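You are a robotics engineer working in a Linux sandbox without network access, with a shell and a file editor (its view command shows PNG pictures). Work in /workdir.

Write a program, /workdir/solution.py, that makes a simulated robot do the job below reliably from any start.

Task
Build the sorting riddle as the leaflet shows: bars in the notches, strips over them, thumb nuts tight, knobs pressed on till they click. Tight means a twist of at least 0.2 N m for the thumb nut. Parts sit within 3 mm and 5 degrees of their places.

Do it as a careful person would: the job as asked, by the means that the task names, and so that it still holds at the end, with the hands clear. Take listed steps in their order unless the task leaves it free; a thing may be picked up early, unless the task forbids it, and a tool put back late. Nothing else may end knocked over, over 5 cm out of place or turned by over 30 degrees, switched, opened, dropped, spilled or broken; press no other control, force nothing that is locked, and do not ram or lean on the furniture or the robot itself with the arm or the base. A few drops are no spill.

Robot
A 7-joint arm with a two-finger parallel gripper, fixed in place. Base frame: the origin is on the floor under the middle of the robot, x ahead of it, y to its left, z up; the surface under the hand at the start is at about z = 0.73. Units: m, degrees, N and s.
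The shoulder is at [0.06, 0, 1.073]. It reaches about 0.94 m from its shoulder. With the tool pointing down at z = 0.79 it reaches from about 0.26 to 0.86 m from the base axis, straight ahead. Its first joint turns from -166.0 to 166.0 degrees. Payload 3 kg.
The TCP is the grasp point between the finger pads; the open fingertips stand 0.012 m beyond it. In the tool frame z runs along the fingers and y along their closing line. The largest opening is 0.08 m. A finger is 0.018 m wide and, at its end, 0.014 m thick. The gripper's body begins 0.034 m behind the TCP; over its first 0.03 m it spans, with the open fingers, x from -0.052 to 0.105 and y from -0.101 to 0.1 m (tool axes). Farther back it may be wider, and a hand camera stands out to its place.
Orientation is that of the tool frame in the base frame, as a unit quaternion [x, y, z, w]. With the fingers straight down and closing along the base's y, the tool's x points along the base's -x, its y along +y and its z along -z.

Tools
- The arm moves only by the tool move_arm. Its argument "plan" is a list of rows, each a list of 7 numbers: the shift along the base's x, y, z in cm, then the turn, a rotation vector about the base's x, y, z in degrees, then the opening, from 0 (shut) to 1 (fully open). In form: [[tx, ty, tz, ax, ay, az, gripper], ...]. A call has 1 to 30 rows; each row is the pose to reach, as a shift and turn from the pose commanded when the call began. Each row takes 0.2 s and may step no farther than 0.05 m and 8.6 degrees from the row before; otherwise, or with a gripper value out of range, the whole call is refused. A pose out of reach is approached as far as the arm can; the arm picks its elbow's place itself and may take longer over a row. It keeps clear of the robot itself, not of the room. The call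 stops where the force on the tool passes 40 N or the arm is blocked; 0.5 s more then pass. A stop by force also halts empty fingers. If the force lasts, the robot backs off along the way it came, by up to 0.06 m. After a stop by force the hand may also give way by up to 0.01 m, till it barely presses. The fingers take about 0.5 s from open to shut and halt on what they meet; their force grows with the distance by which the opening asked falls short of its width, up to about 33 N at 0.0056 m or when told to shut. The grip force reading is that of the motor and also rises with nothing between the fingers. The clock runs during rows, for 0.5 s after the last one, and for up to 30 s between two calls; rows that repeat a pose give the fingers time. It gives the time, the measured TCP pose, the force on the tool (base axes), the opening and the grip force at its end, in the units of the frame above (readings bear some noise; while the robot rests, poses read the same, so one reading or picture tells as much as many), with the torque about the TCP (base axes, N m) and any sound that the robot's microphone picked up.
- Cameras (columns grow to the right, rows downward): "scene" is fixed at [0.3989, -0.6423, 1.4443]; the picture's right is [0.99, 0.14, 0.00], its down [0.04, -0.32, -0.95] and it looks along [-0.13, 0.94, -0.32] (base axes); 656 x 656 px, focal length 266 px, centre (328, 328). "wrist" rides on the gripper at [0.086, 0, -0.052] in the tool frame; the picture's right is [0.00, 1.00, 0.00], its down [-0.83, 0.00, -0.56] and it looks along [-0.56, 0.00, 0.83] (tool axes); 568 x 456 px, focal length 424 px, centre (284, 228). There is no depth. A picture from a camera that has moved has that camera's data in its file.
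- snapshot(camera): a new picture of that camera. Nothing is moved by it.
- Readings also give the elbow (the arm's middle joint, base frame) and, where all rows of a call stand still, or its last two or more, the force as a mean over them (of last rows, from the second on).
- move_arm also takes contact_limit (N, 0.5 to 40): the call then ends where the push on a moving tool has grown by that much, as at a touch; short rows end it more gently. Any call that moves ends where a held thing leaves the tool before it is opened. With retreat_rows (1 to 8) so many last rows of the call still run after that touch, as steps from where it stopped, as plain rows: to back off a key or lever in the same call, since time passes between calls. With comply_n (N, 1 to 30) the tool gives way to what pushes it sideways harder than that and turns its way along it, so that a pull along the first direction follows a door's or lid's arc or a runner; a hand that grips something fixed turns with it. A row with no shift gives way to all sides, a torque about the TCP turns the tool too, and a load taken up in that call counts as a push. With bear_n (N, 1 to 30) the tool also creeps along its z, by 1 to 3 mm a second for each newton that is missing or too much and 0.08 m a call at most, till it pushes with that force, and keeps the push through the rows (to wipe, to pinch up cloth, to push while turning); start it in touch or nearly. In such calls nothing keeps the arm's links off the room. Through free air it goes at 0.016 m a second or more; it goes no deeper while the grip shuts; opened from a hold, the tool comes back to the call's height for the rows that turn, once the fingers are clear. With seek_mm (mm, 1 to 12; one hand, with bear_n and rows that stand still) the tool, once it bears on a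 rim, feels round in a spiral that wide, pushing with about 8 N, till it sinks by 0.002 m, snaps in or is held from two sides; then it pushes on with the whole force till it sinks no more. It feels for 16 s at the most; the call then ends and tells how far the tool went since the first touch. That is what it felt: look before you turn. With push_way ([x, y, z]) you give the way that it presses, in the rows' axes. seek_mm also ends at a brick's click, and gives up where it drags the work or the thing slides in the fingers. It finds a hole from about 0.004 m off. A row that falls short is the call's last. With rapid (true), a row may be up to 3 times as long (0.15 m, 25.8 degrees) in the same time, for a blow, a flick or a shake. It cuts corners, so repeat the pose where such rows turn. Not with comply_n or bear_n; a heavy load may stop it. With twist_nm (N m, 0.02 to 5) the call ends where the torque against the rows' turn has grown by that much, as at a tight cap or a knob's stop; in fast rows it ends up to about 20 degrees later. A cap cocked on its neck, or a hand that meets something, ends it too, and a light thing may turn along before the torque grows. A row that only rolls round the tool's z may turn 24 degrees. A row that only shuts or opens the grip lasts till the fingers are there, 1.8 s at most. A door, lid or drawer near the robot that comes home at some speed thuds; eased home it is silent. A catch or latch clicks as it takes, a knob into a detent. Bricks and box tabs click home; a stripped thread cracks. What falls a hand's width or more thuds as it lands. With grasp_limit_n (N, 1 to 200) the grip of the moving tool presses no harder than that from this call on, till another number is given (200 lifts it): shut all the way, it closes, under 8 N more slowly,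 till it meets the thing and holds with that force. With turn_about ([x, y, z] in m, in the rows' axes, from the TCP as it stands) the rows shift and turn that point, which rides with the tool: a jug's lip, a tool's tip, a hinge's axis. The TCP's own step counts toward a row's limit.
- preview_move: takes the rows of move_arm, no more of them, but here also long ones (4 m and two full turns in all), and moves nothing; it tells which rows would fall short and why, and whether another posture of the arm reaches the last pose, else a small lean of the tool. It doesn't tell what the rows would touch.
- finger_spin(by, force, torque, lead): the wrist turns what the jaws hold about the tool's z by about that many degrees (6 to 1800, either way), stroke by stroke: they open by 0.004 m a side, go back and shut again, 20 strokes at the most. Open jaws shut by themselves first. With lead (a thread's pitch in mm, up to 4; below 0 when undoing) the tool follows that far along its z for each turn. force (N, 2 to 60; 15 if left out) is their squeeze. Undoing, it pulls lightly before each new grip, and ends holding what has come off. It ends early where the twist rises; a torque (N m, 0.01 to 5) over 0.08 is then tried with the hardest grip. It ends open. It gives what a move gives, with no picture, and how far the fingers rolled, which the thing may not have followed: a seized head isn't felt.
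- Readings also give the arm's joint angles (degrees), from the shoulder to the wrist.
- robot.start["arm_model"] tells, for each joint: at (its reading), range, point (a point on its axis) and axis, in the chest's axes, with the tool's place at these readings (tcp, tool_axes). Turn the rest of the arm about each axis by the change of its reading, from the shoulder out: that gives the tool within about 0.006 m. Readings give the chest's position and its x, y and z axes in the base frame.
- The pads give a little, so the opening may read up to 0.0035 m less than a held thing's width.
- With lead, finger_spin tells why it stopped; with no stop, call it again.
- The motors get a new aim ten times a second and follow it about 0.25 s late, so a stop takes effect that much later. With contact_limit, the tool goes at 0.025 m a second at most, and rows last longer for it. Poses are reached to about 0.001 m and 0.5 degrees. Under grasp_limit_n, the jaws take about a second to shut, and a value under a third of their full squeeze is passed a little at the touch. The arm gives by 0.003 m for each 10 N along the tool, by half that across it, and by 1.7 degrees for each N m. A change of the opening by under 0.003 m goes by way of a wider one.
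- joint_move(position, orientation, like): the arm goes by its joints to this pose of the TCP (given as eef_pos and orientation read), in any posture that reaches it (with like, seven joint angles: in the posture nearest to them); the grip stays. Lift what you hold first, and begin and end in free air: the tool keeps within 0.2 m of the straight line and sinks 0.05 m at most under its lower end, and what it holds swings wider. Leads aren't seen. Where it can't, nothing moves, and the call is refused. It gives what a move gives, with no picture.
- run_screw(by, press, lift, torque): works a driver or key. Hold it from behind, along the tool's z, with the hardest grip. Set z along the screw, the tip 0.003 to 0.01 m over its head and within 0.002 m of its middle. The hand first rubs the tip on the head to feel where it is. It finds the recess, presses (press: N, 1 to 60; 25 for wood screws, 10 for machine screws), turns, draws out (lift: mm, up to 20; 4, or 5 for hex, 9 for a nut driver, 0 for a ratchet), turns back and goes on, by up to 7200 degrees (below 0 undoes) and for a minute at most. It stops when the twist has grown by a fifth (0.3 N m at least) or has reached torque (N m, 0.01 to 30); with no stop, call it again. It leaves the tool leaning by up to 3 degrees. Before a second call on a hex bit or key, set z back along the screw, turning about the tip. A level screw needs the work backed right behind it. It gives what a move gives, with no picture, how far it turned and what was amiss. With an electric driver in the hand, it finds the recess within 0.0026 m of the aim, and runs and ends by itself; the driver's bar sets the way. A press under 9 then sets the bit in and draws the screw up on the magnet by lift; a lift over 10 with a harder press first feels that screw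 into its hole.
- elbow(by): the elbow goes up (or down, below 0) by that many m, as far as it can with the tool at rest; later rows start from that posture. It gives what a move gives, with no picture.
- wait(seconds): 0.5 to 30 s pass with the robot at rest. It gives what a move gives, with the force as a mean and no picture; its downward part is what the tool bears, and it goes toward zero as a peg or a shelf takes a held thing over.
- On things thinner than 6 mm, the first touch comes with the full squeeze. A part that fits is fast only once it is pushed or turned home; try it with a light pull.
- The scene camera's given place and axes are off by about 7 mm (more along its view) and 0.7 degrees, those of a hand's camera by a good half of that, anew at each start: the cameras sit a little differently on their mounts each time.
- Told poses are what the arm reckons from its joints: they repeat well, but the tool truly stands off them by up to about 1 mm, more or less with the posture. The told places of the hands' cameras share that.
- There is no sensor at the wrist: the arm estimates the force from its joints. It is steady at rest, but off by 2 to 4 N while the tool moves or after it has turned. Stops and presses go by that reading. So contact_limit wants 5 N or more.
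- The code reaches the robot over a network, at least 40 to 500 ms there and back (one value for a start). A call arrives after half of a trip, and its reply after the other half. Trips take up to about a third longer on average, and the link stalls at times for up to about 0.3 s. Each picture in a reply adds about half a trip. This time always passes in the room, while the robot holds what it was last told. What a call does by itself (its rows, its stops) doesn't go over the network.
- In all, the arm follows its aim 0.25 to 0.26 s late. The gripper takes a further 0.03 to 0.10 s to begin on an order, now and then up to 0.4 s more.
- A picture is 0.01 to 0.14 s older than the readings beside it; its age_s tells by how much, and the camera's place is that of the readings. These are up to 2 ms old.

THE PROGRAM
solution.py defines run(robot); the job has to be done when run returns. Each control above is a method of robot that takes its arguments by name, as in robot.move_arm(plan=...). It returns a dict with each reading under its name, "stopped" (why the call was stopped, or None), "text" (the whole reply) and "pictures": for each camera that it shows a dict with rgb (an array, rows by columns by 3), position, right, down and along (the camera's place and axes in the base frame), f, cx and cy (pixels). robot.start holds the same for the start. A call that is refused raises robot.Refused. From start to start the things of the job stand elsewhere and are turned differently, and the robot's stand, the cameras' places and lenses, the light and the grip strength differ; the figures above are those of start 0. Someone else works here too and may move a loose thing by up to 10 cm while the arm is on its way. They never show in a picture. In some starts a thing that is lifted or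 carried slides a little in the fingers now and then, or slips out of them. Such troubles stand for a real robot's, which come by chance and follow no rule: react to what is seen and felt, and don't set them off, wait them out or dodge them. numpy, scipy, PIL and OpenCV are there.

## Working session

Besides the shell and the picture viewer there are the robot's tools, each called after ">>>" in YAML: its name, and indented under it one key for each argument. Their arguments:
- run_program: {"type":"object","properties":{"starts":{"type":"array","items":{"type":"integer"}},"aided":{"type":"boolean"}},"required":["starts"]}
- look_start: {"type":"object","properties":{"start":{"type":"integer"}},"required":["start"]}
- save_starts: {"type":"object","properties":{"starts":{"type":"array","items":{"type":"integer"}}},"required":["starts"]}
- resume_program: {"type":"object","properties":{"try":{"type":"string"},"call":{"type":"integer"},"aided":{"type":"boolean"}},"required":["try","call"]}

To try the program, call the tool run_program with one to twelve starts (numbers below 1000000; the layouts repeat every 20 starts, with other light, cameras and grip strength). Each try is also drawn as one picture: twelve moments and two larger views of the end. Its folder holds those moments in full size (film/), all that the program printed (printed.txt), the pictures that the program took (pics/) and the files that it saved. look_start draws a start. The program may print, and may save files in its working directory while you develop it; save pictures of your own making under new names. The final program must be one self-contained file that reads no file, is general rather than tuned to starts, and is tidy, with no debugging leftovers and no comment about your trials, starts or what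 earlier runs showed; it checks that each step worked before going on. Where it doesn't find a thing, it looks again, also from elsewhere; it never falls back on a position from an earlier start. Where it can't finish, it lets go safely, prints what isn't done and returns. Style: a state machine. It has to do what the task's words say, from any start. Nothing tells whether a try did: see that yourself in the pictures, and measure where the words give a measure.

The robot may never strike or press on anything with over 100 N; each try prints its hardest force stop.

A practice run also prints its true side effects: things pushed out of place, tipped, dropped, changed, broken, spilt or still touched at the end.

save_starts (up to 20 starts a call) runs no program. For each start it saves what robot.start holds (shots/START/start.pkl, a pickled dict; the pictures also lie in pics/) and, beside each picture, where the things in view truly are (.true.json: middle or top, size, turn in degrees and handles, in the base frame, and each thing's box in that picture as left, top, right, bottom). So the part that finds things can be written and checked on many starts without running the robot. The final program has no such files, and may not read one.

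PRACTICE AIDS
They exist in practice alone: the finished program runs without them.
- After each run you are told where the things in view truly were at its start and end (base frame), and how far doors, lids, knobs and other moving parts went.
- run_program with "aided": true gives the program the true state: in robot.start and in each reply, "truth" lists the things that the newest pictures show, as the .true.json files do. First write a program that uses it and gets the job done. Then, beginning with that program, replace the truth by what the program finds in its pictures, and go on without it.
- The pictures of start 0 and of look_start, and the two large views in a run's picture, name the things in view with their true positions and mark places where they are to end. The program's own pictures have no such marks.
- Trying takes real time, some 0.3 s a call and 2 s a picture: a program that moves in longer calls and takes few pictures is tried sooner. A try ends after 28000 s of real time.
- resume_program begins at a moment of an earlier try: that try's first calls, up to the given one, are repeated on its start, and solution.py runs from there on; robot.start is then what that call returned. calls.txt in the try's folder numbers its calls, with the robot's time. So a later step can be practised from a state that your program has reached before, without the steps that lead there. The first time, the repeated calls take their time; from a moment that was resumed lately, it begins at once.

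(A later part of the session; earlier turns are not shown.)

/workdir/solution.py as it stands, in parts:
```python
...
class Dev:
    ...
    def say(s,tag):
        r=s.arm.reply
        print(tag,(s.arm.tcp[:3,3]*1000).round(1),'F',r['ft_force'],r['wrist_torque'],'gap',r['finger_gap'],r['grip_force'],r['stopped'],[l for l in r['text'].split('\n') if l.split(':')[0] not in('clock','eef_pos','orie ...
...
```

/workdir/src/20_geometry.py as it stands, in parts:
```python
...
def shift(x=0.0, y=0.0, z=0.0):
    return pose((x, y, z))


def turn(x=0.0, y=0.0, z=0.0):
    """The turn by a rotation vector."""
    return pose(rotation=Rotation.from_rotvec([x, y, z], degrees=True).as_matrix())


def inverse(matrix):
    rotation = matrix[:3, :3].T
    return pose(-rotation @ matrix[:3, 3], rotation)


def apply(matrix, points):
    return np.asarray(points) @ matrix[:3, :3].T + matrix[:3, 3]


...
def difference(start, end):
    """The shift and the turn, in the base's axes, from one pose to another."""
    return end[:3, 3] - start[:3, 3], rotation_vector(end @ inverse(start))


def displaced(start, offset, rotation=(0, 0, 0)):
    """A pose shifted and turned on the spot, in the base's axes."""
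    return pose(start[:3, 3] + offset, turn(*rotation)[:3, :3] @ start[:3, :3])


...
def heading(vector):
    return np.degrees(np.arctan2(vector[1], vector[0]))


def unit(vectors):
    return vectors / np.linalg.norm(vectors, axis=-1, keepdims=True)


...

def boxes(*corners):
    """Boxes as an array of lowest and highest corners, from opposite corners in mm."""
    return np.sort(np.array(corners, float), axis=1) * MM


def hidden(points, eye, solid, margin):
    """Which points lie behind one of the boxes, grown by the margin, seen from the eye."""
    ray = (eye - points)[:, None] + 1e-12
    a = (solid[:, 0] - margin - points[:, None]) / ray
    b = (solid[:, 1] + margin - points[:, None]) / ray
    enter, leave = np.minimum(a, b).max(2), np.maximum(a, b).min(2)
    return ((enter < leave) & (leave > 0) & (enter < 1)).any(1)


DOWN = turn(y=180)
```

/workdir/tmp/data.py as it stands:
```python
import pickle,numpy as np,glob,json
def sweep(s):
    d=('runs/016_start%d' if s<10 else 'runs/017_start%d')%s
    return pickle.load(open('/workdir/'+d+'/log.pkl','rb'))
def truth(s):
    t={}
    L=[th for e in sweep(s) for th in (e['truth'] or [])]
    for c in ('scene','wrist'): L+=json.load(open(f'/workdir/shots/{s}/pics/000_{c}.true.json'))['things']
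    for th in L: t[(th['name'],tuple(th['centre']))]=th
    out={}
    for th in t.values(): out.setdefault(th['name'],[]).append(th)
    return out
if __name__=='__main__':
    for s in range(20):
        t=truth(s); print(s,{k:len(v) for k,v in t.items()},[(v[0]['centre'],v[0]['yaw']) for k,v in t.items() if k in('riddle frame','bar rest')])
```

View /workdir/tmp/b.png

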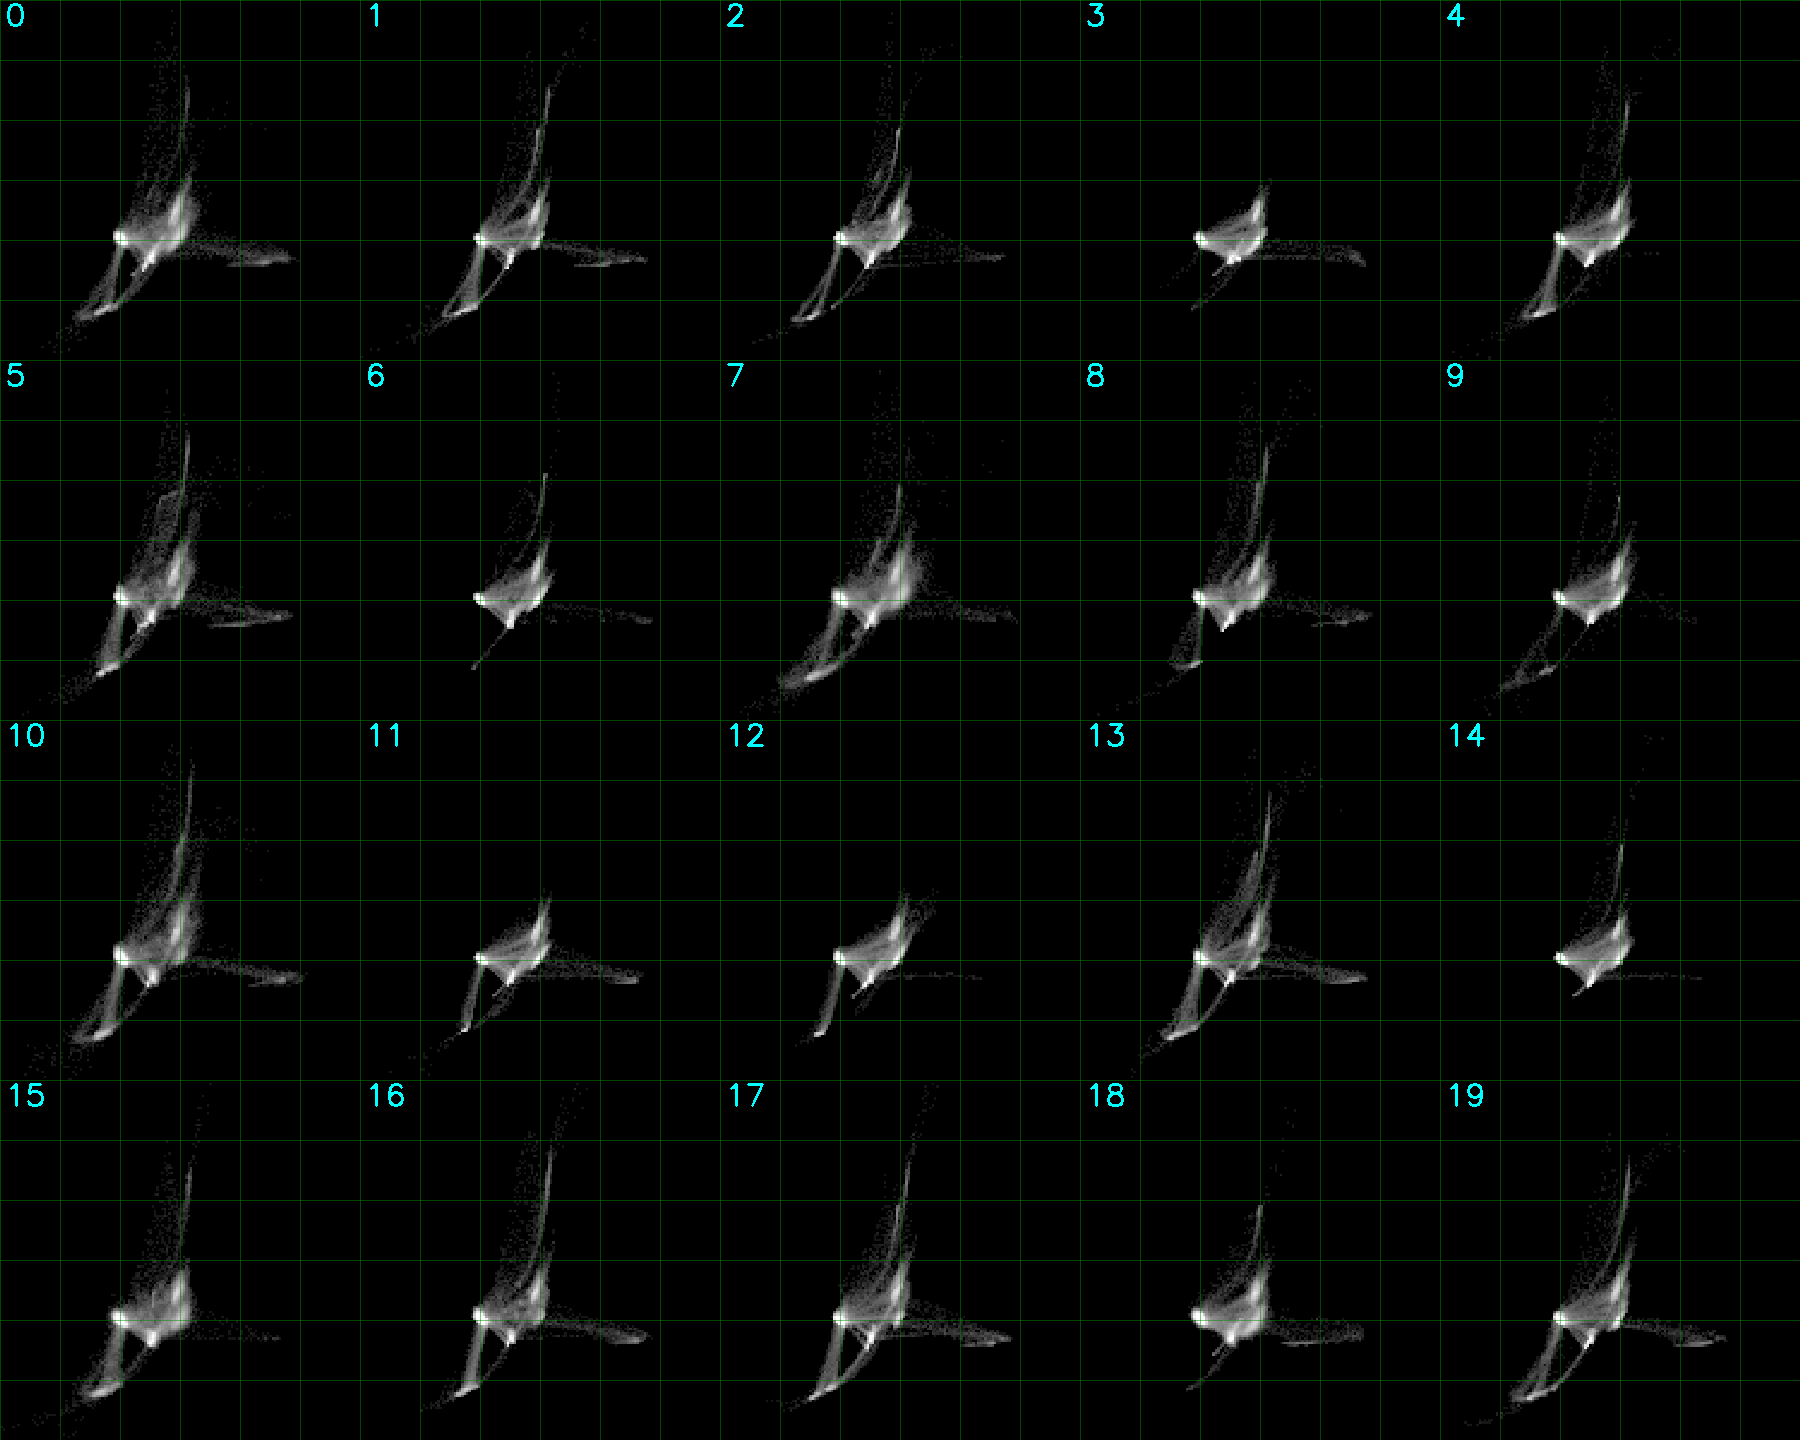

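```bash
cd /workdir; cat > tmp/a8.py <<'EOF'
import pickle,cv2,numpy as np,sys
def sheet(items,out,cols=3,sc=1):
    ims=[]
    for tag,im in items:
        im=cv2.resize(np.ascontiguousarray(im[...,::-1]).astype(np.uint8),None,fx=sc,fy=sc,interpolation=cv2.INTER_CUBIC if sc>1 else cv2.INTER_AREA); cv2.putText(im,tag,(3,16),0,.55,(0,255,255),1); ims.append(im)
    while len(ims)%cols: ims.append(ims[0]*0)
    cv2.imwrite(out,np.vstack([np.hstack(ims[i:i+cols]) for i in range(0,len(ims),cols)]))
if __name__=='__main__':
    L=pickle.load(open('runs/013_start1/log.pkl','rb')); L2=pickle.load(open('runs/009_start1/log.pkl','rb'))
    print([e['tag'] for e in L],[e['tag'] for e in L2])
    sheet([(e['tag'],e['pic']['rgb']) for e in [L[i] for i in (1,2,3,5,7,9,11)]+L2[2:4]],'tmp/b.png')
EOF
python3 tmp/a8.py
```

```text
['nut hover', 'nut hover', 'nut closed', 'nut over', 'nut down', 'nut done', 'knob hover', 'knob near', 'knob closed', 'knob over', 'knob down', 'knob done'] ['strip hover', 'strip closed', 'strip over', 'strip aimed', 'strip down', 'strip done', 'strip hover', 'strip closed', 'strip over', 'strip aimed', 'strip down', 'strip done']
```

View /workdir/tmp/b.png

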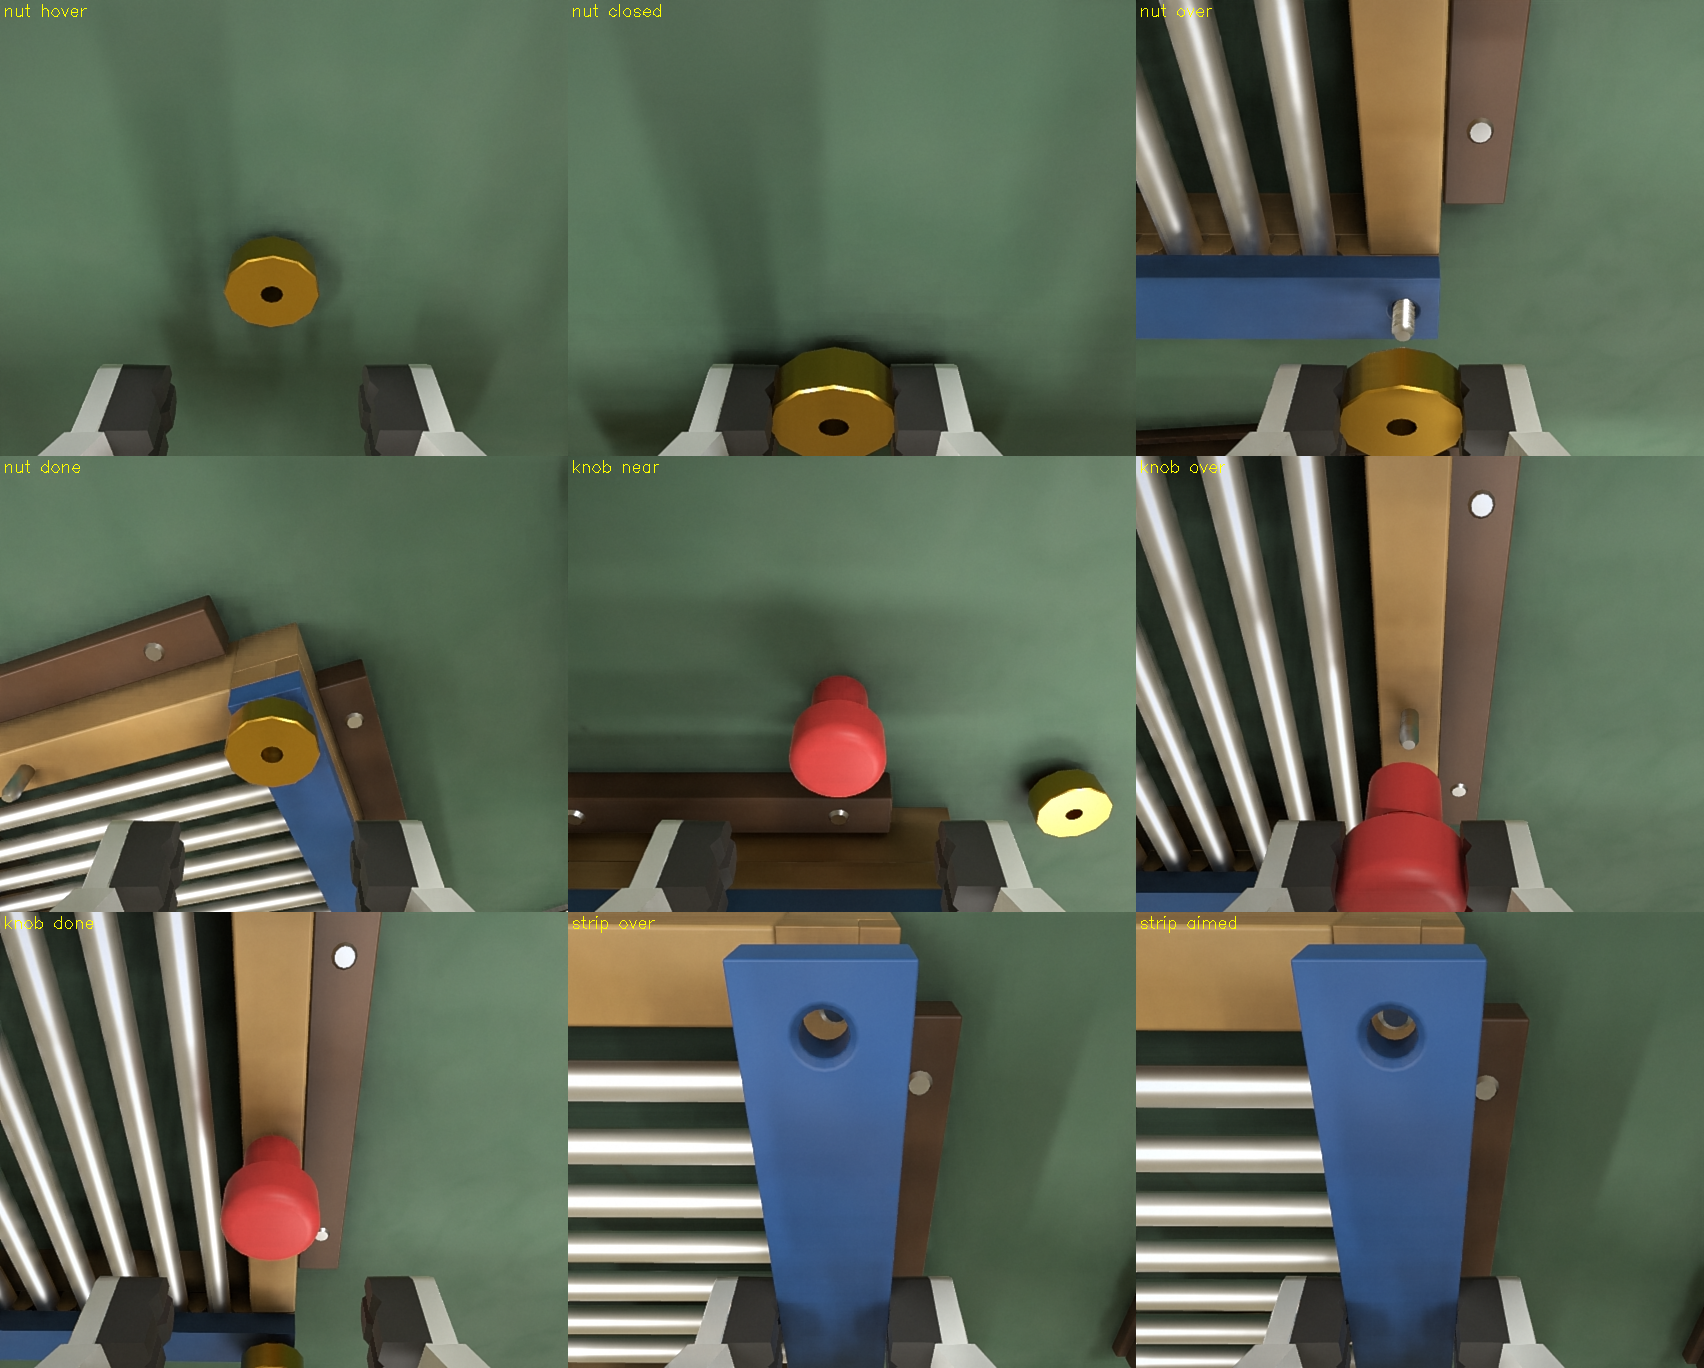

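```bash
cd /workdir; cp -r src tmp/src_old; cat > src/10_head.py <<'EOF'
"""Builds the sorting riddle: bars, clamp strips, thumb nuts, knobs.

The hand camera sweeps the table and is calibrated against the riddle frame. Each part
is then found by its colour, measured by fitting its outline, gripped in a way that is in
reach and clear of its neighbours, measured again in the fingers, fitted and checked.

Poses are 4 x 4 matrices; lengths are in m and angles in degrees, unless mm are named.
"""
import copy
import itertools
from dataclasses import dataclass
from typing import Callable, NamedTuple, Optional

import cv2
import numpy as np
from scipy.optimize import least_squares
from scipy.spatial.transform import Rotation

MM = 0.001
TABLE_Z = 0.73
MAX_GAP = 0.08


class Trouble(Exception):
    """A step went wrong in a way that a fresh look and another attempt may mend."""


class GiveUp(Exception):
    """The job cannot be finished."""


EOF
python3 - <<'EOF'
s=open('/workdir/src/20_geometry.py').read()
s=s.replace('''def hidden(points''','''def skin(solid, spacing):
    """Points all over the faces of boxes."""
    faces = []
    for low, high in solid:
        grid = np.stack(np.meshgrid(*[np.linspace(a, b, int((b - a) / spacing) + 2)
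                                      for a, b in zip(low, high)]), -1).reshape(-1, 3)
        faces.append(grid[((grid == low) | (grid == high)).any(1)])
    return np.vstack(faces)


def gap_to(points, solid, enough):
    """The least distance from points to boxes, or enough if it is more than that."""
    near = ((points > solid[:, 0].min(0) - enough) & (points < solid[:, 1].max(0) + enough)).all(1)
    outside = np.maximum(solid[:, 0] - points[near, None], points[near, None] - solid[:, 1])
    return np.linalg.norm(outside.clip(0), axis=2).min(initial=enough)


def hidden(points''')
s=s.replace('''def boxes(*corners)''','''def tilt(matrix):
    """How far a pose's z axis leans from the upright."""
    return np.degrees(np.arccos(np.clip(matrix[2, 2], -1, 1)))


def boxes(*corners)''')
open('/workdir/src/20_geometry.py','w').write(s)
EOF
cat > src/30_arm.py <<'EOF'
# ---------------------------------------------------------------- the arm

def finger_boxes(gap):
    """The fingers in the tool's axes; they grow thicker towards the palm."""
    inner = gap / 2 / MM
    return boxes(*[((-width, side * inner, front), (width, side * (inner + thickness), back))
                   for side in (1, -1)
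                   for width, thickness, front, back in ((9, 14.5, 12, -6), (10, 21, -6, -16), (11, 27, -16, -34))])


HAND_SKIN = np.vstack([
    skin(boxes(((-34, -103, -32), (34, 103, -100)),       # palm
               ((66, -19, -36), (108, 19, -100)),         # camera
               ((34, -19, -55), (66, 19, -100)),          # its stalk
               ((-54, -45, -42), (-34, 45, -100))), 10 * MM),
    skin(boxes(((-60, -60, -100), (60, 60, -260))), 25 * MM)])
WRIST_SKIN = 0.075 * unit(skin(boxes(((-1, -1, -1), (1, 1, 1))), 0.4 * MM))


class Arm:
    """Moves the tool to poses, and keeps track of the pose last commanded."""

    ROWS_PER_CALL = 24
    ROW_TURN = 8.0
    SPIN_RANGE = (-100.0, 196.0)
    EASY_STRETCH, FULL_STRETCH = 0.700, 0.716

    def __init__(self, robot):
        self.robot = robot
        self.shoulder = np.add(robot.start["chest position"], robot.start["arm_model"]["point"][0])
        self.heard = ""
        self.read(robot.start)
        self.aim = self.tcp
        self.opening = min(self.gap, MAX_GAP)

    def read(self, reply):
        self.reply = reply
        self.tcp = pose(reply["eef_pos"], Rotation.from_quat(reply["orientation"]).as_matrix())
        self.gap = reply["finger_gap"]
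        self.force = np.array(reply.get("mean force", reply["ft_force"]))
        self.heard += "".join(line for line in reply.get("text", "").splitlines() if line.startswith("heard"))

    def follow(self, path, openings=None, **options):
        """Runs through poses a row apart. Returns why it stopped early, or None."""
        steps = list(zip(path, openings or [self.opening] * len(path)))
        for first in range(0, len(steps), self.ROWS_PER_CALL):
            plan = []
            for target, self.opening in steps[first:first + self.ROWS_PER_CALL]:
                offset, rotation = difference(self.aim, target)
                plan.append([float(value) for value in (*offset * 100, *rotation, self.opening / MAX_GAP)])
            self.read(self.robot.move_arm(plan=plan, **options))
            if self.reply["stopped"]:
                self.aim = self.tcp
                return self.reply["stopped"]
            self.aim = target
        return None

    def line(self, start, end, step):
        offset, rotation = difference(start, end)
        count = int(max(np.linalg.norm(offset) / step, np.linalg.norm(rotation) / self.ROW_TURN)) + 1
        return [displaced(start, offset * k / count, rotation * k / count) for k in range(1, count + 1)]

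    def move(self, target, step=0.02, **options):
        return self.follow(self.line(self.aim, target, step), **options)

    def grip(self, gap):
        return self.follow([self.aim], [gap])

    def rest(self):
        self.read(self.robot.wait(seconds=0.5))

    def settle(self, target):
        """Goes to a pose and trims the aim till the tool reads as being there."""
        self.move(target, step=0.01)
        for _ in range(3):
            offset, rotation = difference(self.tcp, target)
            if np.linalg.norm(offset[:2]) < 0.3 * MM and np.linalg.norm(rotation) < 0.2:
                break
            self.move(displaced(self.aim, 0.7 * offset, 0.7 * rotation))

    def seek(self):
        """Feels round for the way on to a stud or peg that the held part bears on."""
        self.read(self.robot.move_arm(plan=[[0.0] * 7] * 3, bear_n=6, seek_mm=3, push_way=[0.0, 0.0, -1.0]))
        self.aim = self.tcp

    def polar(self, tool):
        """A pose as azimuth, radius and height round the shoulder, lean (two values) and spin."""
        reach = tool[:3, 3] - self.shoulder
        azimuth = heading(reach)
        local = turn(z=-azimuth) @ tool @ DOWN
        axis = np.cross([0, 0, 1], local[:3, 2])
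        lean = axis / max(np.linalg.norm(axis), 1e-9) * tilt(local)
        least = np.mean(self.SPIN_RANGE) - 180
        spin = (heading((turn(*-lean) @ local)[:3, 0]) - least) % 360 + least
        return np.array([azimuth, np.hypot(*reach[:2]), tool[2, 3], lean[0], lean[1], spin])

    def from_polar(self, azimuth, radius, height, lean_x=0.0, lean_y=0.0, spin=0.0):
        return (shift(*self.shoulder[:2]) @ turn(z=azimuth) @ shift(radius, 0, height)
                @ turn(lean_x, lean_y) @ turn(z=spin) @ DOWN)

    def spin(self, tool):
        return self.polar(tool)[5]

    def arc(self, start, end, inward=0.0, step=0.035):
        """A path round the shoulder, bowed in towards it, on which the wrist stays within its range."""
        a, b = self.polar(start), self.polar(end)

        def at(share):
            return self.from_polar(*(a + (b - a) * share - [0, inward * np.sin(np.pi * share), 0, 0, 0, 0]))

        steps = [difference(at(k / 8), at((k + 1) / 8)) for k in range(8)]
        rows = 8 * max(max(np.linalg.norm(o) / step, np.linalg.norm(r) / self.ROW_TURN) for o, r in steps)
        return [at(share) for share in np.linspace(0, 1, int(rows) + 2)[1:]]

    def wrist(self, tool):
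        """Where the wrist joint is for a pose of the tool."""
        flange, axis = apply(tool, [0, 0, -0.207]), tool[:3, 2]
        inward = self.shoulder - flange
        return flange + 0.088 * unit(inward - axis * (inward @ axis))

    def stretch(self, tool):
        return np.linalg.norm(self.wrist(tool) - self.shoulder)

    def reaches(self, tool):
        low, high = self.SPIN_RANGE
        return 0.2 < self.stretch(tool) < self.FULL_STRETCH and low < self.spin(tool) < high

    def body(self, tool, gap):
        """Points on the fingers, the hand and the wrist."""
        hand = np.vstack([skin(finger_boxes(gap), 4 * MM), HAND_SKIN])
        return np.vstack([apply(tool, hand), self.wrist(tool) + WRIST_SKIN])


EOF
cat > src/40_camera.py <<'EOF'
# ---------------------------------------------------------------- pictures

NOMINAL_MOUNT = shift(0.0864, 0, -0.0512) @ turn(y=-34.24) @ turn(z=90)

# Tests on log ratios to the table's colour: red over green, blue over green, brightness.
COLOURS = {
    "table": lambda red, blue, light: (abs(red) < 0.13) & (abs(blue) < 0.13),
    "wood": lambda red, blue, light: (red > 0.3) & (red < 0.7) & (blue < -0.08) & (blue > -0.6) & (light > -0.3),
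    "pale": lambda red, blue, light: (red > 0.1) & (red < 0.4) & (blue > 0) & (blue < 0.35) & (light > 0.1),
    "blue": lambda red, blue, light: (red < 0.1) & (blue > 0.33),
    "brass": lambda red, blue, light: (red > 0.05) & (blue < -0.1 - np.minimum(1.1 * red, 0.55)),
    "red": lambda red, blue, light: (red > 0.7) & (blue > -0.05),
}


class View:
    """A picture of the hand camera, with the tool's pose, the camera's mount and the jaws' gap."""

    def __init__(self, picture, tool, mount, gap):
        self.rgb = picture["rgb"].astype(np.float32)
        self.size = np.array(self.rgb.shape[1::-1])
        self.focal = picture["f"]
        self.centre = np.array([picture["cx"], picture["cy"]]) - 0.5
        self.tool, self.mount, self.gap = tool, mount, gap

    @property
    def pose(self):
        return self.tool @ self.mount

    def pixels(self, points):
        """Projects points that are given in the camera's axes."""
        return points[..., :2] / np.maximum(points[..., 2:], 1e-3) * self.focal + self.centre

    def project(self, points):
        return self.pixels(apply(inverse(self.pose), points))

    def on_level(self, pixels, height):
        """Where the rays through pixels meet a level plane."""
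        flat = (np.asarray(pixels, float) - self.centre) / self.focal
        rays = np.concatenate([flat, np.ones_like(flat[..., :1])], -1) @ self.pose[:3, :3].T
        eye = self.pose[:3, 3]
        return eye + rays * ((height - eye[2]) / np.minimum(rays[..., 2:], -1e-3))

    def shows(self, points, covers, finger_margin):
        """Which points are in the picture, and behind neither a finger nor a cover (pose, boxes)."""
        pixels = self.project(points)
        seen = (pixels > 2).all(1) & (pixels < self.size - 3).all(1)
        for where, solid, margin in [(self.tool, finger_boxes(self.gap), finger_margin),
                                     *[(*cover, 0.5 * MM) for cover in covers]]:
            local = inverse(where)
            seen[seen] = ~hidden(apply(local, points[seen]), apply(local, self.pose[:3, 3]), solid, margin)
        return seen

    def trace(self, pixels, normals, reach):
        """The strongest step of colour along each normal: its offset, and whether there is one."""
        offsets = np.arange(-reach - 1, reach + 1.25, 0.5)
        along = normals[:, ::-1] * [1, -1]
        profile = 0
        for slide in (-1.5, -0.5, 0.5, 1.5):
            grid = (pixels + along * slide)[:, None] + normals[:, None] * offsets[:, None]
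            profile = profile + cv2.remap(self.rgb, grid.astype(np.float32), None, cv2.INTER_CUBIC,
                                          borderMode=cv2.BORDER_REPLICATE) / 4
        steps = np.linalg.norm(profile[:, 2:] - profile[:, :-2], axis=2)
        offsets = offsets[2:-2]
        left, middle, right = steps[:, :-2], steps[:, 1:-1], steps[:, 2:]
        peaks = np.where((middle >= left) & (middle >= right), middle, 0)
        best = (peaks * (1 - 0.5 * (offsets / reach) ** 2)).argmax(1)
        left, middle, right, peaks = (v[np.arange(len(best)), best] for v in (left, middle, right, peaks))
        between = 0.5 * (left - right) / np.minimum(left - 2 * middle + right, -1e-6)
        return offsets[best] + 0.5 * np.clip(between, -1, 1), peaks > 6


def fit(views, outline, place, spread, reaches, covers=()):
    """Fits a thing's outline to the edges in pictures, searching as many pixels as the reaches say.

    outline(eye) gives edge points and their directions in the thing's axes. place(x, view)
    gives the thing's pose in the camera's axes for the unknowns x, which start at 0 and are
    expected within spread. Returns x and the share of the outline that lies on an edge.
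    """
    scaled, share = np.zeros(len(spread)), 0.0
    for reach in reaches:
        matches, expected = [], 0
        for view in views:
            placed = place(scaled * spread, view)
            points, directions = outline(inverse(placed)[:3, 3])
            seen = view.shows(apply(view.pose @ placed, points), covers, (0.5 + 0.1 * reach) * MM)
            if not seen.any():
                continue
            points, directions = points[seen], directions[seen]
            pixels = view.pixels(apply(placed, points))
            along = view.pixels(apply(placed, points + directions * 0.1 * MM)) - pixels
            normals = unit(along[:, ::-1] * [1, -1] + 1e-9)
            offsets, found = view.trace(pixels, normals, reach)
            slack = 0.9 + 0.2 * MM * view.focal / apply(placed, points)[:, 2]
            matches.append((view, points[found], (pixels + normals * offsets[:, None])[found],
                            normals[found] / slack[found, None]))
            expected += len(points)
        count = sum(len(match[1]) for match in matches)
        if count < 10:
            return scaled * spread, 0.0
        scale, weight = max(reach / 7, 0.35), min(np.sqrt(25 * len(matches) / count), 1)

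        def misses(x):
            return np.concatenate([((view.pixels(apply(place(x * spread, view), points)) - edges) * normals).sum(1)
                                   for view, points, edges, normals in matches])

        def costs(x):
            miss = misses(x) / scale
            return np.concatenate([weight * np.sign(miss) * np.sqrt(np.log1p(miss ** 2)), x])

        scaled = least_squares(costs, scaled, method="lm", max_nfev=25 * len(spread), ftol=1e-5).x
        share = (np.abs(misses(scaled)) < 1).sum() / expected
    return scaled * spread, share


def nudge(x):
    """The pose for a shift in mm and a rotation vector."""
    return shift(*x[:3] * MM) @ turn(*x[3:])


def refine(views, outline, guess, spread, reaches, covers=()):
    """A thing's pose, fitted from a guess that is off by about spread (mm and degrees, its own axes)."""
    x, share = fit(views, outline, lambda x, view: inverse(view.pose) @ guess @ nudge(x),
                   np.array(spread, float), reaches, covers)
    return guess @ nudge(x), share


class Pattern(NamedTuple):
    """How a thing looks from above: rectangles (x0, x1, y0, y1 in mm) of a colour within a plain surround."""
    colour: str
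    patches: list
    surround: tuple
    yaws: range
    cell: float = 2 * MM

    def covers(self, rectangle, x, y):
        x0, x1, y0, y1 = np.multiply(rectangle, MM)
        return (x >= x0) & (x <= x1) & (y >= y0) & (y <= y1)

    @property
    def radius(self):
        return np.hypot(max(np.abs(self.surround[:2])), max(np.abs(self.surround[2:]))) * MM

    def stencil(self, yaw):
        half = int(self.radius / self.cell)
        y, x = np.mgrid[-half:half + 1, -half:half + 1] * self.cell
        x, y, _ = apply(turn(z=-yaw), np.stack([x, y, 0 * x], -1)).transpose(2, 0, 1)
        on = np.any([self.covers(patch, x, y) for patch in self.patches], axis=0)
        off = self.covers(self.surround, x, y) & ~on
        return (on / on.sum() - off / off.sum()).astype(np.float32) / 2


EOF
cat > src/50_shapes.py <<'EOF'
# ---------------------------------------------------------------- shapes (given in mm)

def edges(*segments):
    """Points and directions along straight edges, each given as start, end and count."""
    points = [np.linspace(start, end, count) for start, end, count in segments]
    directions = [np.tile(unit(np.subtract(end, start)), (count, 1)) for start, end, count in segments]
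    return np.vstack(points) * MM, np.vstack(directions)


def ring(radius, z, x=0.0):
    """Points and directions of a level circle."""
    count = int(12 + 3 * radius)
    angles = (np.arange(count) + 0.5) * 2 * np.pi / count
    cos, sin, zero = np.cos(angles), np.sin(angles), np.zeros(count)
    return np.c_[x + radius * cos, radius * sin, zero + z] * MM, np.c_[-sin, cos, zero]


def joined(*outlines):
    return tuple(np.vstack(part) for part in zip(*outlines))


def only(outline, keep):
    return outline[0][keep], outline[1][keep]


def placed_outline(outline, where):
    """The outline function of a shape that stands at a pose."""
    def moved(eye):
        points, directions = outline(apply(inverse(where), eye))
        return apply(where, points), directions @ where[:3, :3].T
    return moved


def boxy_outline(all_edges, solid):
    """The outline function of a shape made of boxes."""
    return lambda eye: only(all_edges, ~hidden(all_edges[0], eye, solid, -0.4 * MM))


def turned_outline(profile, creases=()):
    """The outline function of a shape turned about z, from (radius, z) corners, bottom to top."""
    corners = np.array([(0, profile[0][1]), *profile, (0, profile[-1][1])], float)
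    normals = unit(np.diff(corners, axis=0)[:, ::-1] * [1, -1])

    def outline(eye):
        eye_radius, eye_z = np.hypot(*eye[:2]) / MM, eye[2] / MM
        pieces = [ring(*crease) for crease in creases]
        for corner, below, above in zip(corners[1:], normals, normals[1:]):
            points, directions = ring(*corner)
            sight = np.c_[points[:, :2] @ eye[:2] / (corner[0] * MM ** 2), np.full(len(points), eye_z)] - corner
            pieces.append(only((points, directions), (sight @ below > 0) != (sight @ above > 0)))
        for low, high, (outward, upward) in zip(corners, corners[1:], normals):
            bound = outward * low[0] - upward * (eye_z - low[1])
            if abs(bound) < outward * eye_radius:
                for side in (1, -1):
                    around = turn(z=heading(eye) + side * np.degrees(np.arccos(bound / outward / eye_radius)))
                    ends = apply(around, np.insert([0.97 * low + 0.03 * high, 0.03 * low + 0.97 * high], 1, 0, 1))
                    pieces.append(edges((*ends, int(1.5 * np.sqrt(np.linalg.norm(high - low)) ** 1.2) + 1)))
        points, directions = joined(*pieces)
        ray = points[:, None] / MM + unit(eye - points)[:, None] * np.arange(1.5, 36, 1.5)[:, None]
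        radii = np.interp(ray[..., 2], corners[:, 1], corners[:, 0], left=0, right=0)
        return only((points, directions), (np.hypot(ray[..., 0], ray[..., 1]) > radii - 0.3).all(1))

    return outline


def turned_solid(*steps):
    """Boxes that roughly fill upright cylinders, each given as radius, lowest and highest z."""
    return boxes(*[((-x * radius, -y * radius, low), (x * radius, y * radius, high))
                   for radius, low, high in steps for x, y in ((1, 0.4), (0.8, 0.8), (0.4, 1))])


SIGNS = list(itertools.product((1, -1), repeat=2))

# The frame: its origin is on the table, and its x runs along the bars.
FRAME_TOP = 35 * MM
FRAME_SOLID = boxes(*[box for s in (1, -1) for box in (
    ((-112, s * 75, 0), (112, s * 95, 35)),                                             # rail
    ((s * 88, -95, 0), (s * 112, 95, 25)),                                              # end piece
    ((s * 104, -95, 0), (s * 112, 95, 35)),
    ((s * 88, 65.3, 0), (s * 112, 95, 35)),
    ((s * 88, -65.3, 0), (s * 112, -95, 35)),
    *[((s * 88, y - 4.7, 0), (s * 112, y + 4.7, 32.5)) for y in range(-50, 51, 20)],    # teeth
    *[((s * 88, y - 2.1, 0), (s * 112, y + 2.1, 35)) for y in range(-50, 51, 20)],
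    ((-80, s * 95, 0), (80, s * 116, 14)),                                              # battens
    ((s * 112, -68, 0), (s * 133, 68, 14)),
    ((-3, s * 82, 35), (3, s * 88, 49)),                                                # peg
    ((s * 97, 82, 35), (s * 103, 88, 55)),                                              # studs
    ((s * 97, -82, 35), (s * 103, -88, 55)))])
FRAME_RIM = edges(*[edge for s in (1, -1) for edge in (
    ((-110, s * 95, 35), (110, s * 95, 35), 74),
    ((s * 112, -93, 35), (s * 112, 93, 35), 62),
    ((-86, s * 75, 35), (86, s * 75, 35), 56),
    ((-84, s * 75, 0), (84, s * 75, 0), 20),
    ((s * 88, -71, 0), (s * 88, 71, 0), 20))])
FRAME_DETAIL = edges(*[edge for s, t in SIGNS for edge in (
    ((s * 112, t * 95, 3), (s * 112, t * 95, 32), 8),
    *[((s * 104, y + t, 35), (s * 104, y + 3 * t, 35), 2) for y in range(-60, 61, 20)],
    *[((s * 88, y + t, 25), (s * 88, y + 3 * t, 25), 2) for y in range(-60, 61, 20)],
    *[((s * 91, y + t * 7.9, 35), (s * 101, y + t * 7.9, 35), 3) for y in range(-60, 61, 20)],
    *[((s * 91, y + t * 5.3, 32.5), (s * 101, y + t * 5.3, 32.5), 3) for y in range(-60, 61, 20)])])
frame_rim = boxy_outline(FRAME_RIM, FRAME_SOLID)
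frame_outline = boxy_outline(joined(FRAME_RIM, FRAME_DETAIL), FRAME_SOLID)
FRAME_PATTERN = Pattern("wood", [(-112, 112, 75, 95), (-112, 112, -95, -75), (88, 112, -95, 95), (-112, -88, -95, 95)],
                        (-125, 125, -108, 108), range(0, 180, 3), 3 * MM)

# The leaflet: its origin is the middle of its lower edge; y runs up the board, which leans back.
LEAFLET_LEAN = turn(x=60)
LEAFLET_SOLID = boxes(((-215, -60, -200), (215, 300, 1)))
LEAFLET_EDGES = edges(((-205, 0, 0), (205, 0, 0), 60), *[((x, 5, 0), (x, 290, 0), 40) for x in (-210, 210)])
LEAFLET_PATTERN = Pattern("pale", [(-210, 210, 0, 50)], (-250, 250, -40, 50), range(0, 360, 3), 5 * MM)

# The bars' rest: its origin is on the table, and its x runs along the bars.
REST_SOLID = boxes(((-75, -122, 0), (75, 122, 8)), *[((s * 60, -122, 0), (s * 70, 122, 22)) for s in (1, -1)])
REST_HEIGHT = 18 * MM


class Kind(NamedTuple):
    """A kind of part. Its origin is its middle; a long part lies along x, a round one stands along z."""
    name: str
    size: np.ndarray
    outline: Callable
    solid: np.ndarray
    pattern: Pattern
    depth: float        # how far its middle lies beyond the TCP when it is held
    hover: float        # how high over its seat it is lined up

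    @property
    def long(self):
        return self.size[0] > 2 * self.size[1]


STRIP_SOLID = boxes(((-95, -12, -5), (95, 12, 5)))
STRIP_EDGES = joined(edges(*[edge for s, t in SIGNS for edge in (
    ((-93, s * 12, t * 5), (93, s * 12, t * 5), 40),
    ((s * 95, -10.5, t * 5), (s * 95, 10.5, t * 5), 10))]))

BAR = Kind("bar", np.array([206, 10, 10]) * MM,
           placed_outline(turned_outline([(5, -103), (5, 103)]), turn(y=90)),
           boxes(((-103, -5, -3), (103, 5, 3)), ((-103, -3, -5), (103, 3, 5))),
           Pattern("pale", [(-103, 103, -4, 4)], (-115, 115, -14, 14), range(0, 180, 2)), 8 * MM, 22 * MM)
STRIP = Kind("clamp strip", np.array([190, 24, 10]) * MM,
             boxy_outline(STRIP_EDGES, STRIP_SOLID), STRIP_SOLID,
             Pattern("blue", [(-95, 95, -12, 12)], (-107, 107, -22, 22), range(0, 180, 2)), 9 * MM, 26 * MM)
NUT = Kind("thumb nut", np.array([26, 26, 15]) * MM,
           turned_outline([(7, -7.5), (7, -2.5), (12.9, -2.5), (12.9, 7.5)], creases=[(3.1, 7.5)]),
           turned_solid((13, -7.5, 7.5)),
           Pattern("brass", [(-11, 11, -11, 11)], (-21, 21, -21, 21), range(1)), 7.5 * MM, 18 * MM)
KNOB = Kind("knob", np.array([28, 28, 34]) * MM,
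            turned_outline([(9.2, -17), (9.2, -1), (14, 2.5), (14, 14), (13, 16), (11, 17)]),
            turned_solid((9.5, -17, 0), (14, 0, 17)),
            Pattern("red", [(-12, 12, -12, 12)], (-24, 24, -24, 24), range(1)), 12 * MM, 22 * MM)


@dataclass(eq=False)
class Seat:
    """A part's place in the riddle, in the frame's axes."""
    kind: Kind
    place: np.ndarray
    name: str


@dataclass(eq=False)
class Part:
    kind: Kind
    pose: np.ndarray
    seat: Optional[Seat] = None


def riddle_seats():
    """All places, in the leaflet's order."""
    places = [(BAR, [shift(0, y * MM, 30 * MM) for y in range(-60, 61, 20)]),
              (STRIP, [shift(s * 100 * MM, 0, 40 * MM) @ turn(z=90) for s in (1, -1)]),
              (NUT, [shift(s * 100 * MM, t * 85 * MM, 52.5 * MM) for s, t in ((1, 1), (-1, -1), (1, -1), (-1, 1))]),
              (KNOB, [shift(0, s * 85 * MM, 52.3 * MM) for s in (1, -1)])]
    return [Seat(kind, place, f"{kind.name} {number}")
            for kind, poses in places for number, place in enumerate(poses, 1)]


EOF
cat > src/60_eyes.py <<'EOF'
# ---------------------------------------------------------------- seeing

class Eyes:
    """Takes pictures with the hand camera and finds things in them."""

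    def __init__(self, arm):
        self.arm = arm
        self.mount = NOMINAL_MOUNT
        self.table_colour = None

    def look(self):
        self.arm.rest()
        picture = self.arm.robot.snapshot(camera="wrist")["pictures"]["wrist"]
        return View(picture, self.arm.tcp, self.mount, self.arm.gap)

    def learn_table_colour(self, views):
        pixels = np.vstack([view.rgb[::4, ::4].reshape(-1, 3) for view in views]) + 2
        green = (pixels[:, 1] > 1.04 * pixels[:, 0]) & (pixels[:, 1] > 1.02 * pixels[:, 2])
        self.table_colour = np.median(pixels[green] if green.any() else pixels, axis=0)

    def mask(self, view, colour):
        red, green, blue = np.log((cv2.blur(view.rgb, (2, 2)) + 2) / self.table_colour).transpose(2, 0, 1)
        return COLOURS[colour](red - green, blue - green, green).astype(np.float32)

    def silhouette(self, view, colour):
        """A copy of the view that shows only where the colour is."""
        plain = copy.copy(view)
        plain.rgb = np.dstack([cv2.GaussianBlur(self.mask(view, colour), (0, 0), 1.2) * 100] * 3)
        return plain

    def evidence(self, views, colour, points, covers=()):
        """For a grid of points on one level: 1 where the colour shows, -1 where not, 0 where unseen."""
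        total = seen_by = 0
        for view in views:
            coarse = np.mgrid[0:view.size[1]:6, 0:view.size[0]:6][::-1].transpose(1, 2, 0) + 2.5
            open_sight = view.shows(view.on_level(coarse.reshape(-1, 2), points[0, 0, 2]), covers, 3 * MM)
            open_sight = cv2.resize(open_sight.reshape(coarse.shape[:2]).astype(np.float32), view.size.tolist())
            layers = np.dstack([(2 * self.mask(view, colour) - 1) * open_sight, open_sight])
            layers = cv2.remap(layers, view.project(points).astype(np.float32), None, cv2.INTER_LINEAR)
            total, seen_by = total + layers[..., 0], seen_by + layers[..., 1]
        return total / np.maximum(seen_by, 1)

    def sightings(self, views, pattern, height, covers=(), count=1, least=0.3):
        """Poses on a level plane at which the pictures match a pattern, best first."""
        corners = np.vstack([view.on_level(np.array(SIGNS).clip(0) * view.size, height) for view in views])
        corners = (corners - self.arm.shoulder)[:, :2].clip(-1.1, 1.1) + self.arm.shoulder[:2]
        (x0, y0), (x1, y1) = corners.min(0), corners.max(0)
        y, x = np.mgrid[y0:y1:pattern.cell, x0:x1:pattern.cell]
        points = np.dstack([x, y, np.full_like(x, height)])
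        field = self.evidence(views, pattern.colour, points, covers)
        scores, yaws = np.full(x.shape, -1.0), np.zeros(x.shape)
        for yaw in pattern.yaws:
            score = cv2.filter2D(field, -1, pattern.stencil(yaw), borderType=cv2.BORDER_CONSTANT)
            yaws[score > scores] = yaw
            scores = np.maximum(scores, score)
        found = []
        while len(found) < count and scores.max() > least:
            peak = np.unravel_index(scores.argmax(), scores.shape)
            found.append(shift(*points[peak]) @ turn(z=yaws[peak]))
            local = apply(inverse(found[-1]), points)
            scores[pattern.covers(pattern.surround, local[..., 0], local[..., 1])] = -1
        return found

    def calibrate(self, views, frame):
        """Fits the camera's mount and the frame's pose together. Returns that pose and the fit's share."""
        middle = shift(z=FRAME_TOP)
        marks = [(view, view.project(seen[:3, 3])) for view in views
                 for seen in self.sightings([view], FRAME_PATTERN, (frame @ middle)[2, 3], least=0.45)]
        spread = np.array([4, 4, 4, 0.5, 0.5, 0.5, 10, 10, 0.7, 0, 0, 2])

        def place(x, view):
            return inverse(view.tool @ self.mount @ nudge(x[:6])) @ frame @ nudge(x[6:])

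        def misses(x):
            return np.concatenate([x, *[(view.pixels((place(x * spread, view) @ middle)[:3, 3]) - pixel) / 3
                                        for view, pixel in marks]])

        x = least_squares(misses, np.zeros(12), loss="soft_l1").x * spread
        for outline, reaches in ((None, ()), (frame_rim, (12, 8, 5)), (frame_outline, (3, 2))):
            if outline:
                x, share = fit(views, outline, place, spread, reaches)
            self.mount, frame = self.mount @ nudge(x[:6]), frame @ nudge(x[6:])
            for view in views:
                view.mount = self.mount
        return frame, share


EOF
cat > tmp/ov.py <<'EOF'
import sys; sys.path[:0]=['/workdir','/workdir/tmp']
from solution import *
from a8 import sheet
def draw(view,items,sc=1,covers=()):
    im=cv2.resize(view.rgb.astype(np.uint8),None,fx=sc,fy=sc,interpolation=cv2.INTER_CUBIC)
    for outline,P,*c in items:
        p,_=outline(apply(inverse(P),view.pose[:3,3])); p=apply(P,p); p=p[view.shows(p,covers,.7*MM)]
        for u,v in (view.project(p)+.5)*sc-.5: cv2.circle(im,(int(u*16),int(v*16)),int(16*max(.7,sc*.35)),c[0] if c else (255,0,255),-1,cv2.LINE_AA,4)
    return im
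class FakeArm: shoulder=np.array([.06,0,1.073])
EOF
cat src/*.py > solution.py; cat > tmp/a9.py <<'EOF'
from ov import *
from data import *
import time
ims=[]
for s in range(20):
    L=sweep(s); V=[View(e['pic'],e['tcp'],NOMINAL_MOUNT,e['gap']) for e in L]; E=Eyes(FakeArm); E.learn_table_colour(V); T=truth(s)
    t=time.time(); F=E.sightings(V,FRAME_PATTERN,.765,count=2,least=.2); t1=time.time()-t
    Lf=E.sightings(V,LEAFLET_PATTERN,.73,count=3); t2=time.time()-t-t1
    print(s,[(f[:2,3].round(3),round(heading(f[:,0]))) for f in F],[(f[:2,3].round(3),round(heading(f[:,0]))) for f in Lf],'%.1f %.1f'%(t1,t2))
EOF
cd tmp; python3 a9.py
```

```text
0 [(array([0.562, 0.389]), 135), (array([0.682, 0.533]), 45)] [(array([0.712, 0.506]), -42), (array([-0.158,  0.796]), 39), (array([ 0.177, -0.289]), 36)] 1.3 0.8
1 [(array([ 0.615, -0.126]), 90), (array([ 0.432, -0.102]), 177)] [(array([ 0.822, -0.042]), -72), (array([0.607, 0.658]), 0), (array([0.392, 0.858]), -87)] 1.1 0.8
2 [(array([0.594, 0.352]), 135), (array([0.711, 0.493]), 45)] [(array([0.742, 0.533]), -54), (array([0.027, 0.898]), 45), (array([ 0.172, -0.292]), 36)] 1.4 0.8
3 [(array([0.486, 0.45 ]), 135), (array([0.615, 0.579]), 45)] [(array([0.646, 0.585]), -39), (array([ 0.896, -0.225]), -135), (array([ 0.176, -0.29 ]), 36)] 1.1 0.7
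4 [(array([0.445, 0.491]), 135), (array([0.562, 0.635]), 45)] [(array([0.657, 0.595]), -51), (array([ 0.867, -0.18 ]), -135), (array([ 0.862, -0.455]), -45)] 1.1 0.7
5 [(array([0.382, 0.569]), 135), (array([0.496, 0.713]), 45)] [(array([ 0.809, -0.1  ]), -135), (array([0.584, 0.66 ]), -51), (array([ 0.804, -0.395]), -45)] 1.4 1.0
6 [(array([0.522, 0.499]), 135), (array([0.639, 0.643]), 45)] [(array([0.649, 0.67 ]), -42), (array([ 0.934, -0.165]), -126), (array([ 0.849, -0.39 ]), -102)] 1.1 0.7
7 [(array([0.56 , 0.384]), 135), (array([0.68 , 0.525]), 45)] [(array([0.685, 0.56 ]), -42), (array([-0.155,  0.79 ]), 39), (array([ 0.18 , -0.285]), 36)] 1.0 0.8
8 [(array([0.629, 0.383]), 135), (array([0.749, 0.497]), 132)] [(array([0.717, 0.599]), -42), (array([-0.033,  0.294]), -177), (array([ 0.172, -0.291]), 36)] 1.1 0.7
9 [(array([0.485, 0.46 ]), 135), (array([0.602, 0.601]), 45)] [(array([0.682, 0.565]), -54), (array([ 0.902, -0.22 ]), -132), (array([ 0.172, -0.29 ]), 36)] 1.0 0.8
10 [(array([0.38 , 0.568]), 135), (array([0.497, 0.709]), 45)] [(array([ 0.807, -0.097]), -135), (array([ 0.802, -0.392]), -45), (array([0.522, 0.758]), -48)] 1.1 0.7
11 [(array([0.449, 0.497]), 135), (array([0.593, 0.614]), 45)] [(array([0.516, 0.674]), -45), (array([ 0.876, -0.186]), -135), (array([ 0.871, -0.466]), -45)] 1.1 0.7
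12 [(array([0.487, 0.458]), 135), (array([0.628, 0.572]), 45)] [(array([0.639, 0.542]), -42), (array([ 0.889, -0.218]), -129), (array([ 0.829, -0.403]), -102)] 1.0 0.7
13 [(array([0.611, 0.175]), 90), (array([0.428, 0.151]), 3)] [(array([ 0.446, -0.586]), 180), (array([0.826, 0.239]), -81), (array([ 0.696, -0.596]), 177)] 1.1 0.9
14 [(array([0.518, 0.427]), 135), (array([0.647, 0.556]), 45)] [(array([0.73 , 0.479]), -45), (array([ 0.93 , -0.236]), -132), (array([ 0.84 , -0.411]), -108)] 1.1 0.7
15 [(array([0.559, 0.385]), 135), (array([0.688, 0.517]), 45)] [(array([0.731, 0.548]), -51), (array([-0.159,  0.788]), 39), (array([-0.034,  0.293]), -177)] 1.1 0.8
16 [(array([0.381, 0.566]), 135), (array([0.525, 0.683]), 45)] [(array([ 0.809, -0.109]), -135), (array([ 0.804, -0.404]), -45), (array([0.439, 0.801]), -39)] 1.1 0.8
17 [(array([ 0.616, -0.071]), 90), (array([ 0.433, -0.053]), 0)] [(array([ 0.815, -0.134]), -108), (array([0.595, 0.706]), -3), (array([ 0.175, -0.294]), 36)] 1.1 0.7
18 [(array([ 0.618, -0.02 ]), 90), (array([ 0.447, -0.017]), 90)] [(array([ 0.823, -0.142]), -87), (array([0.598, 0.763]), -3), (array([ 0.873, -0.137]), 93)] 1.1 0.8
19 [(array([0.523, 0.422]), 135), (array([0.637, 0.563]), 45)] [(array([0.616, 0.638]), -48), (array([ 0.921, -0.257]), -129), (array([ 0.836, -0.442]), -108)] 1.4 0.9
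```

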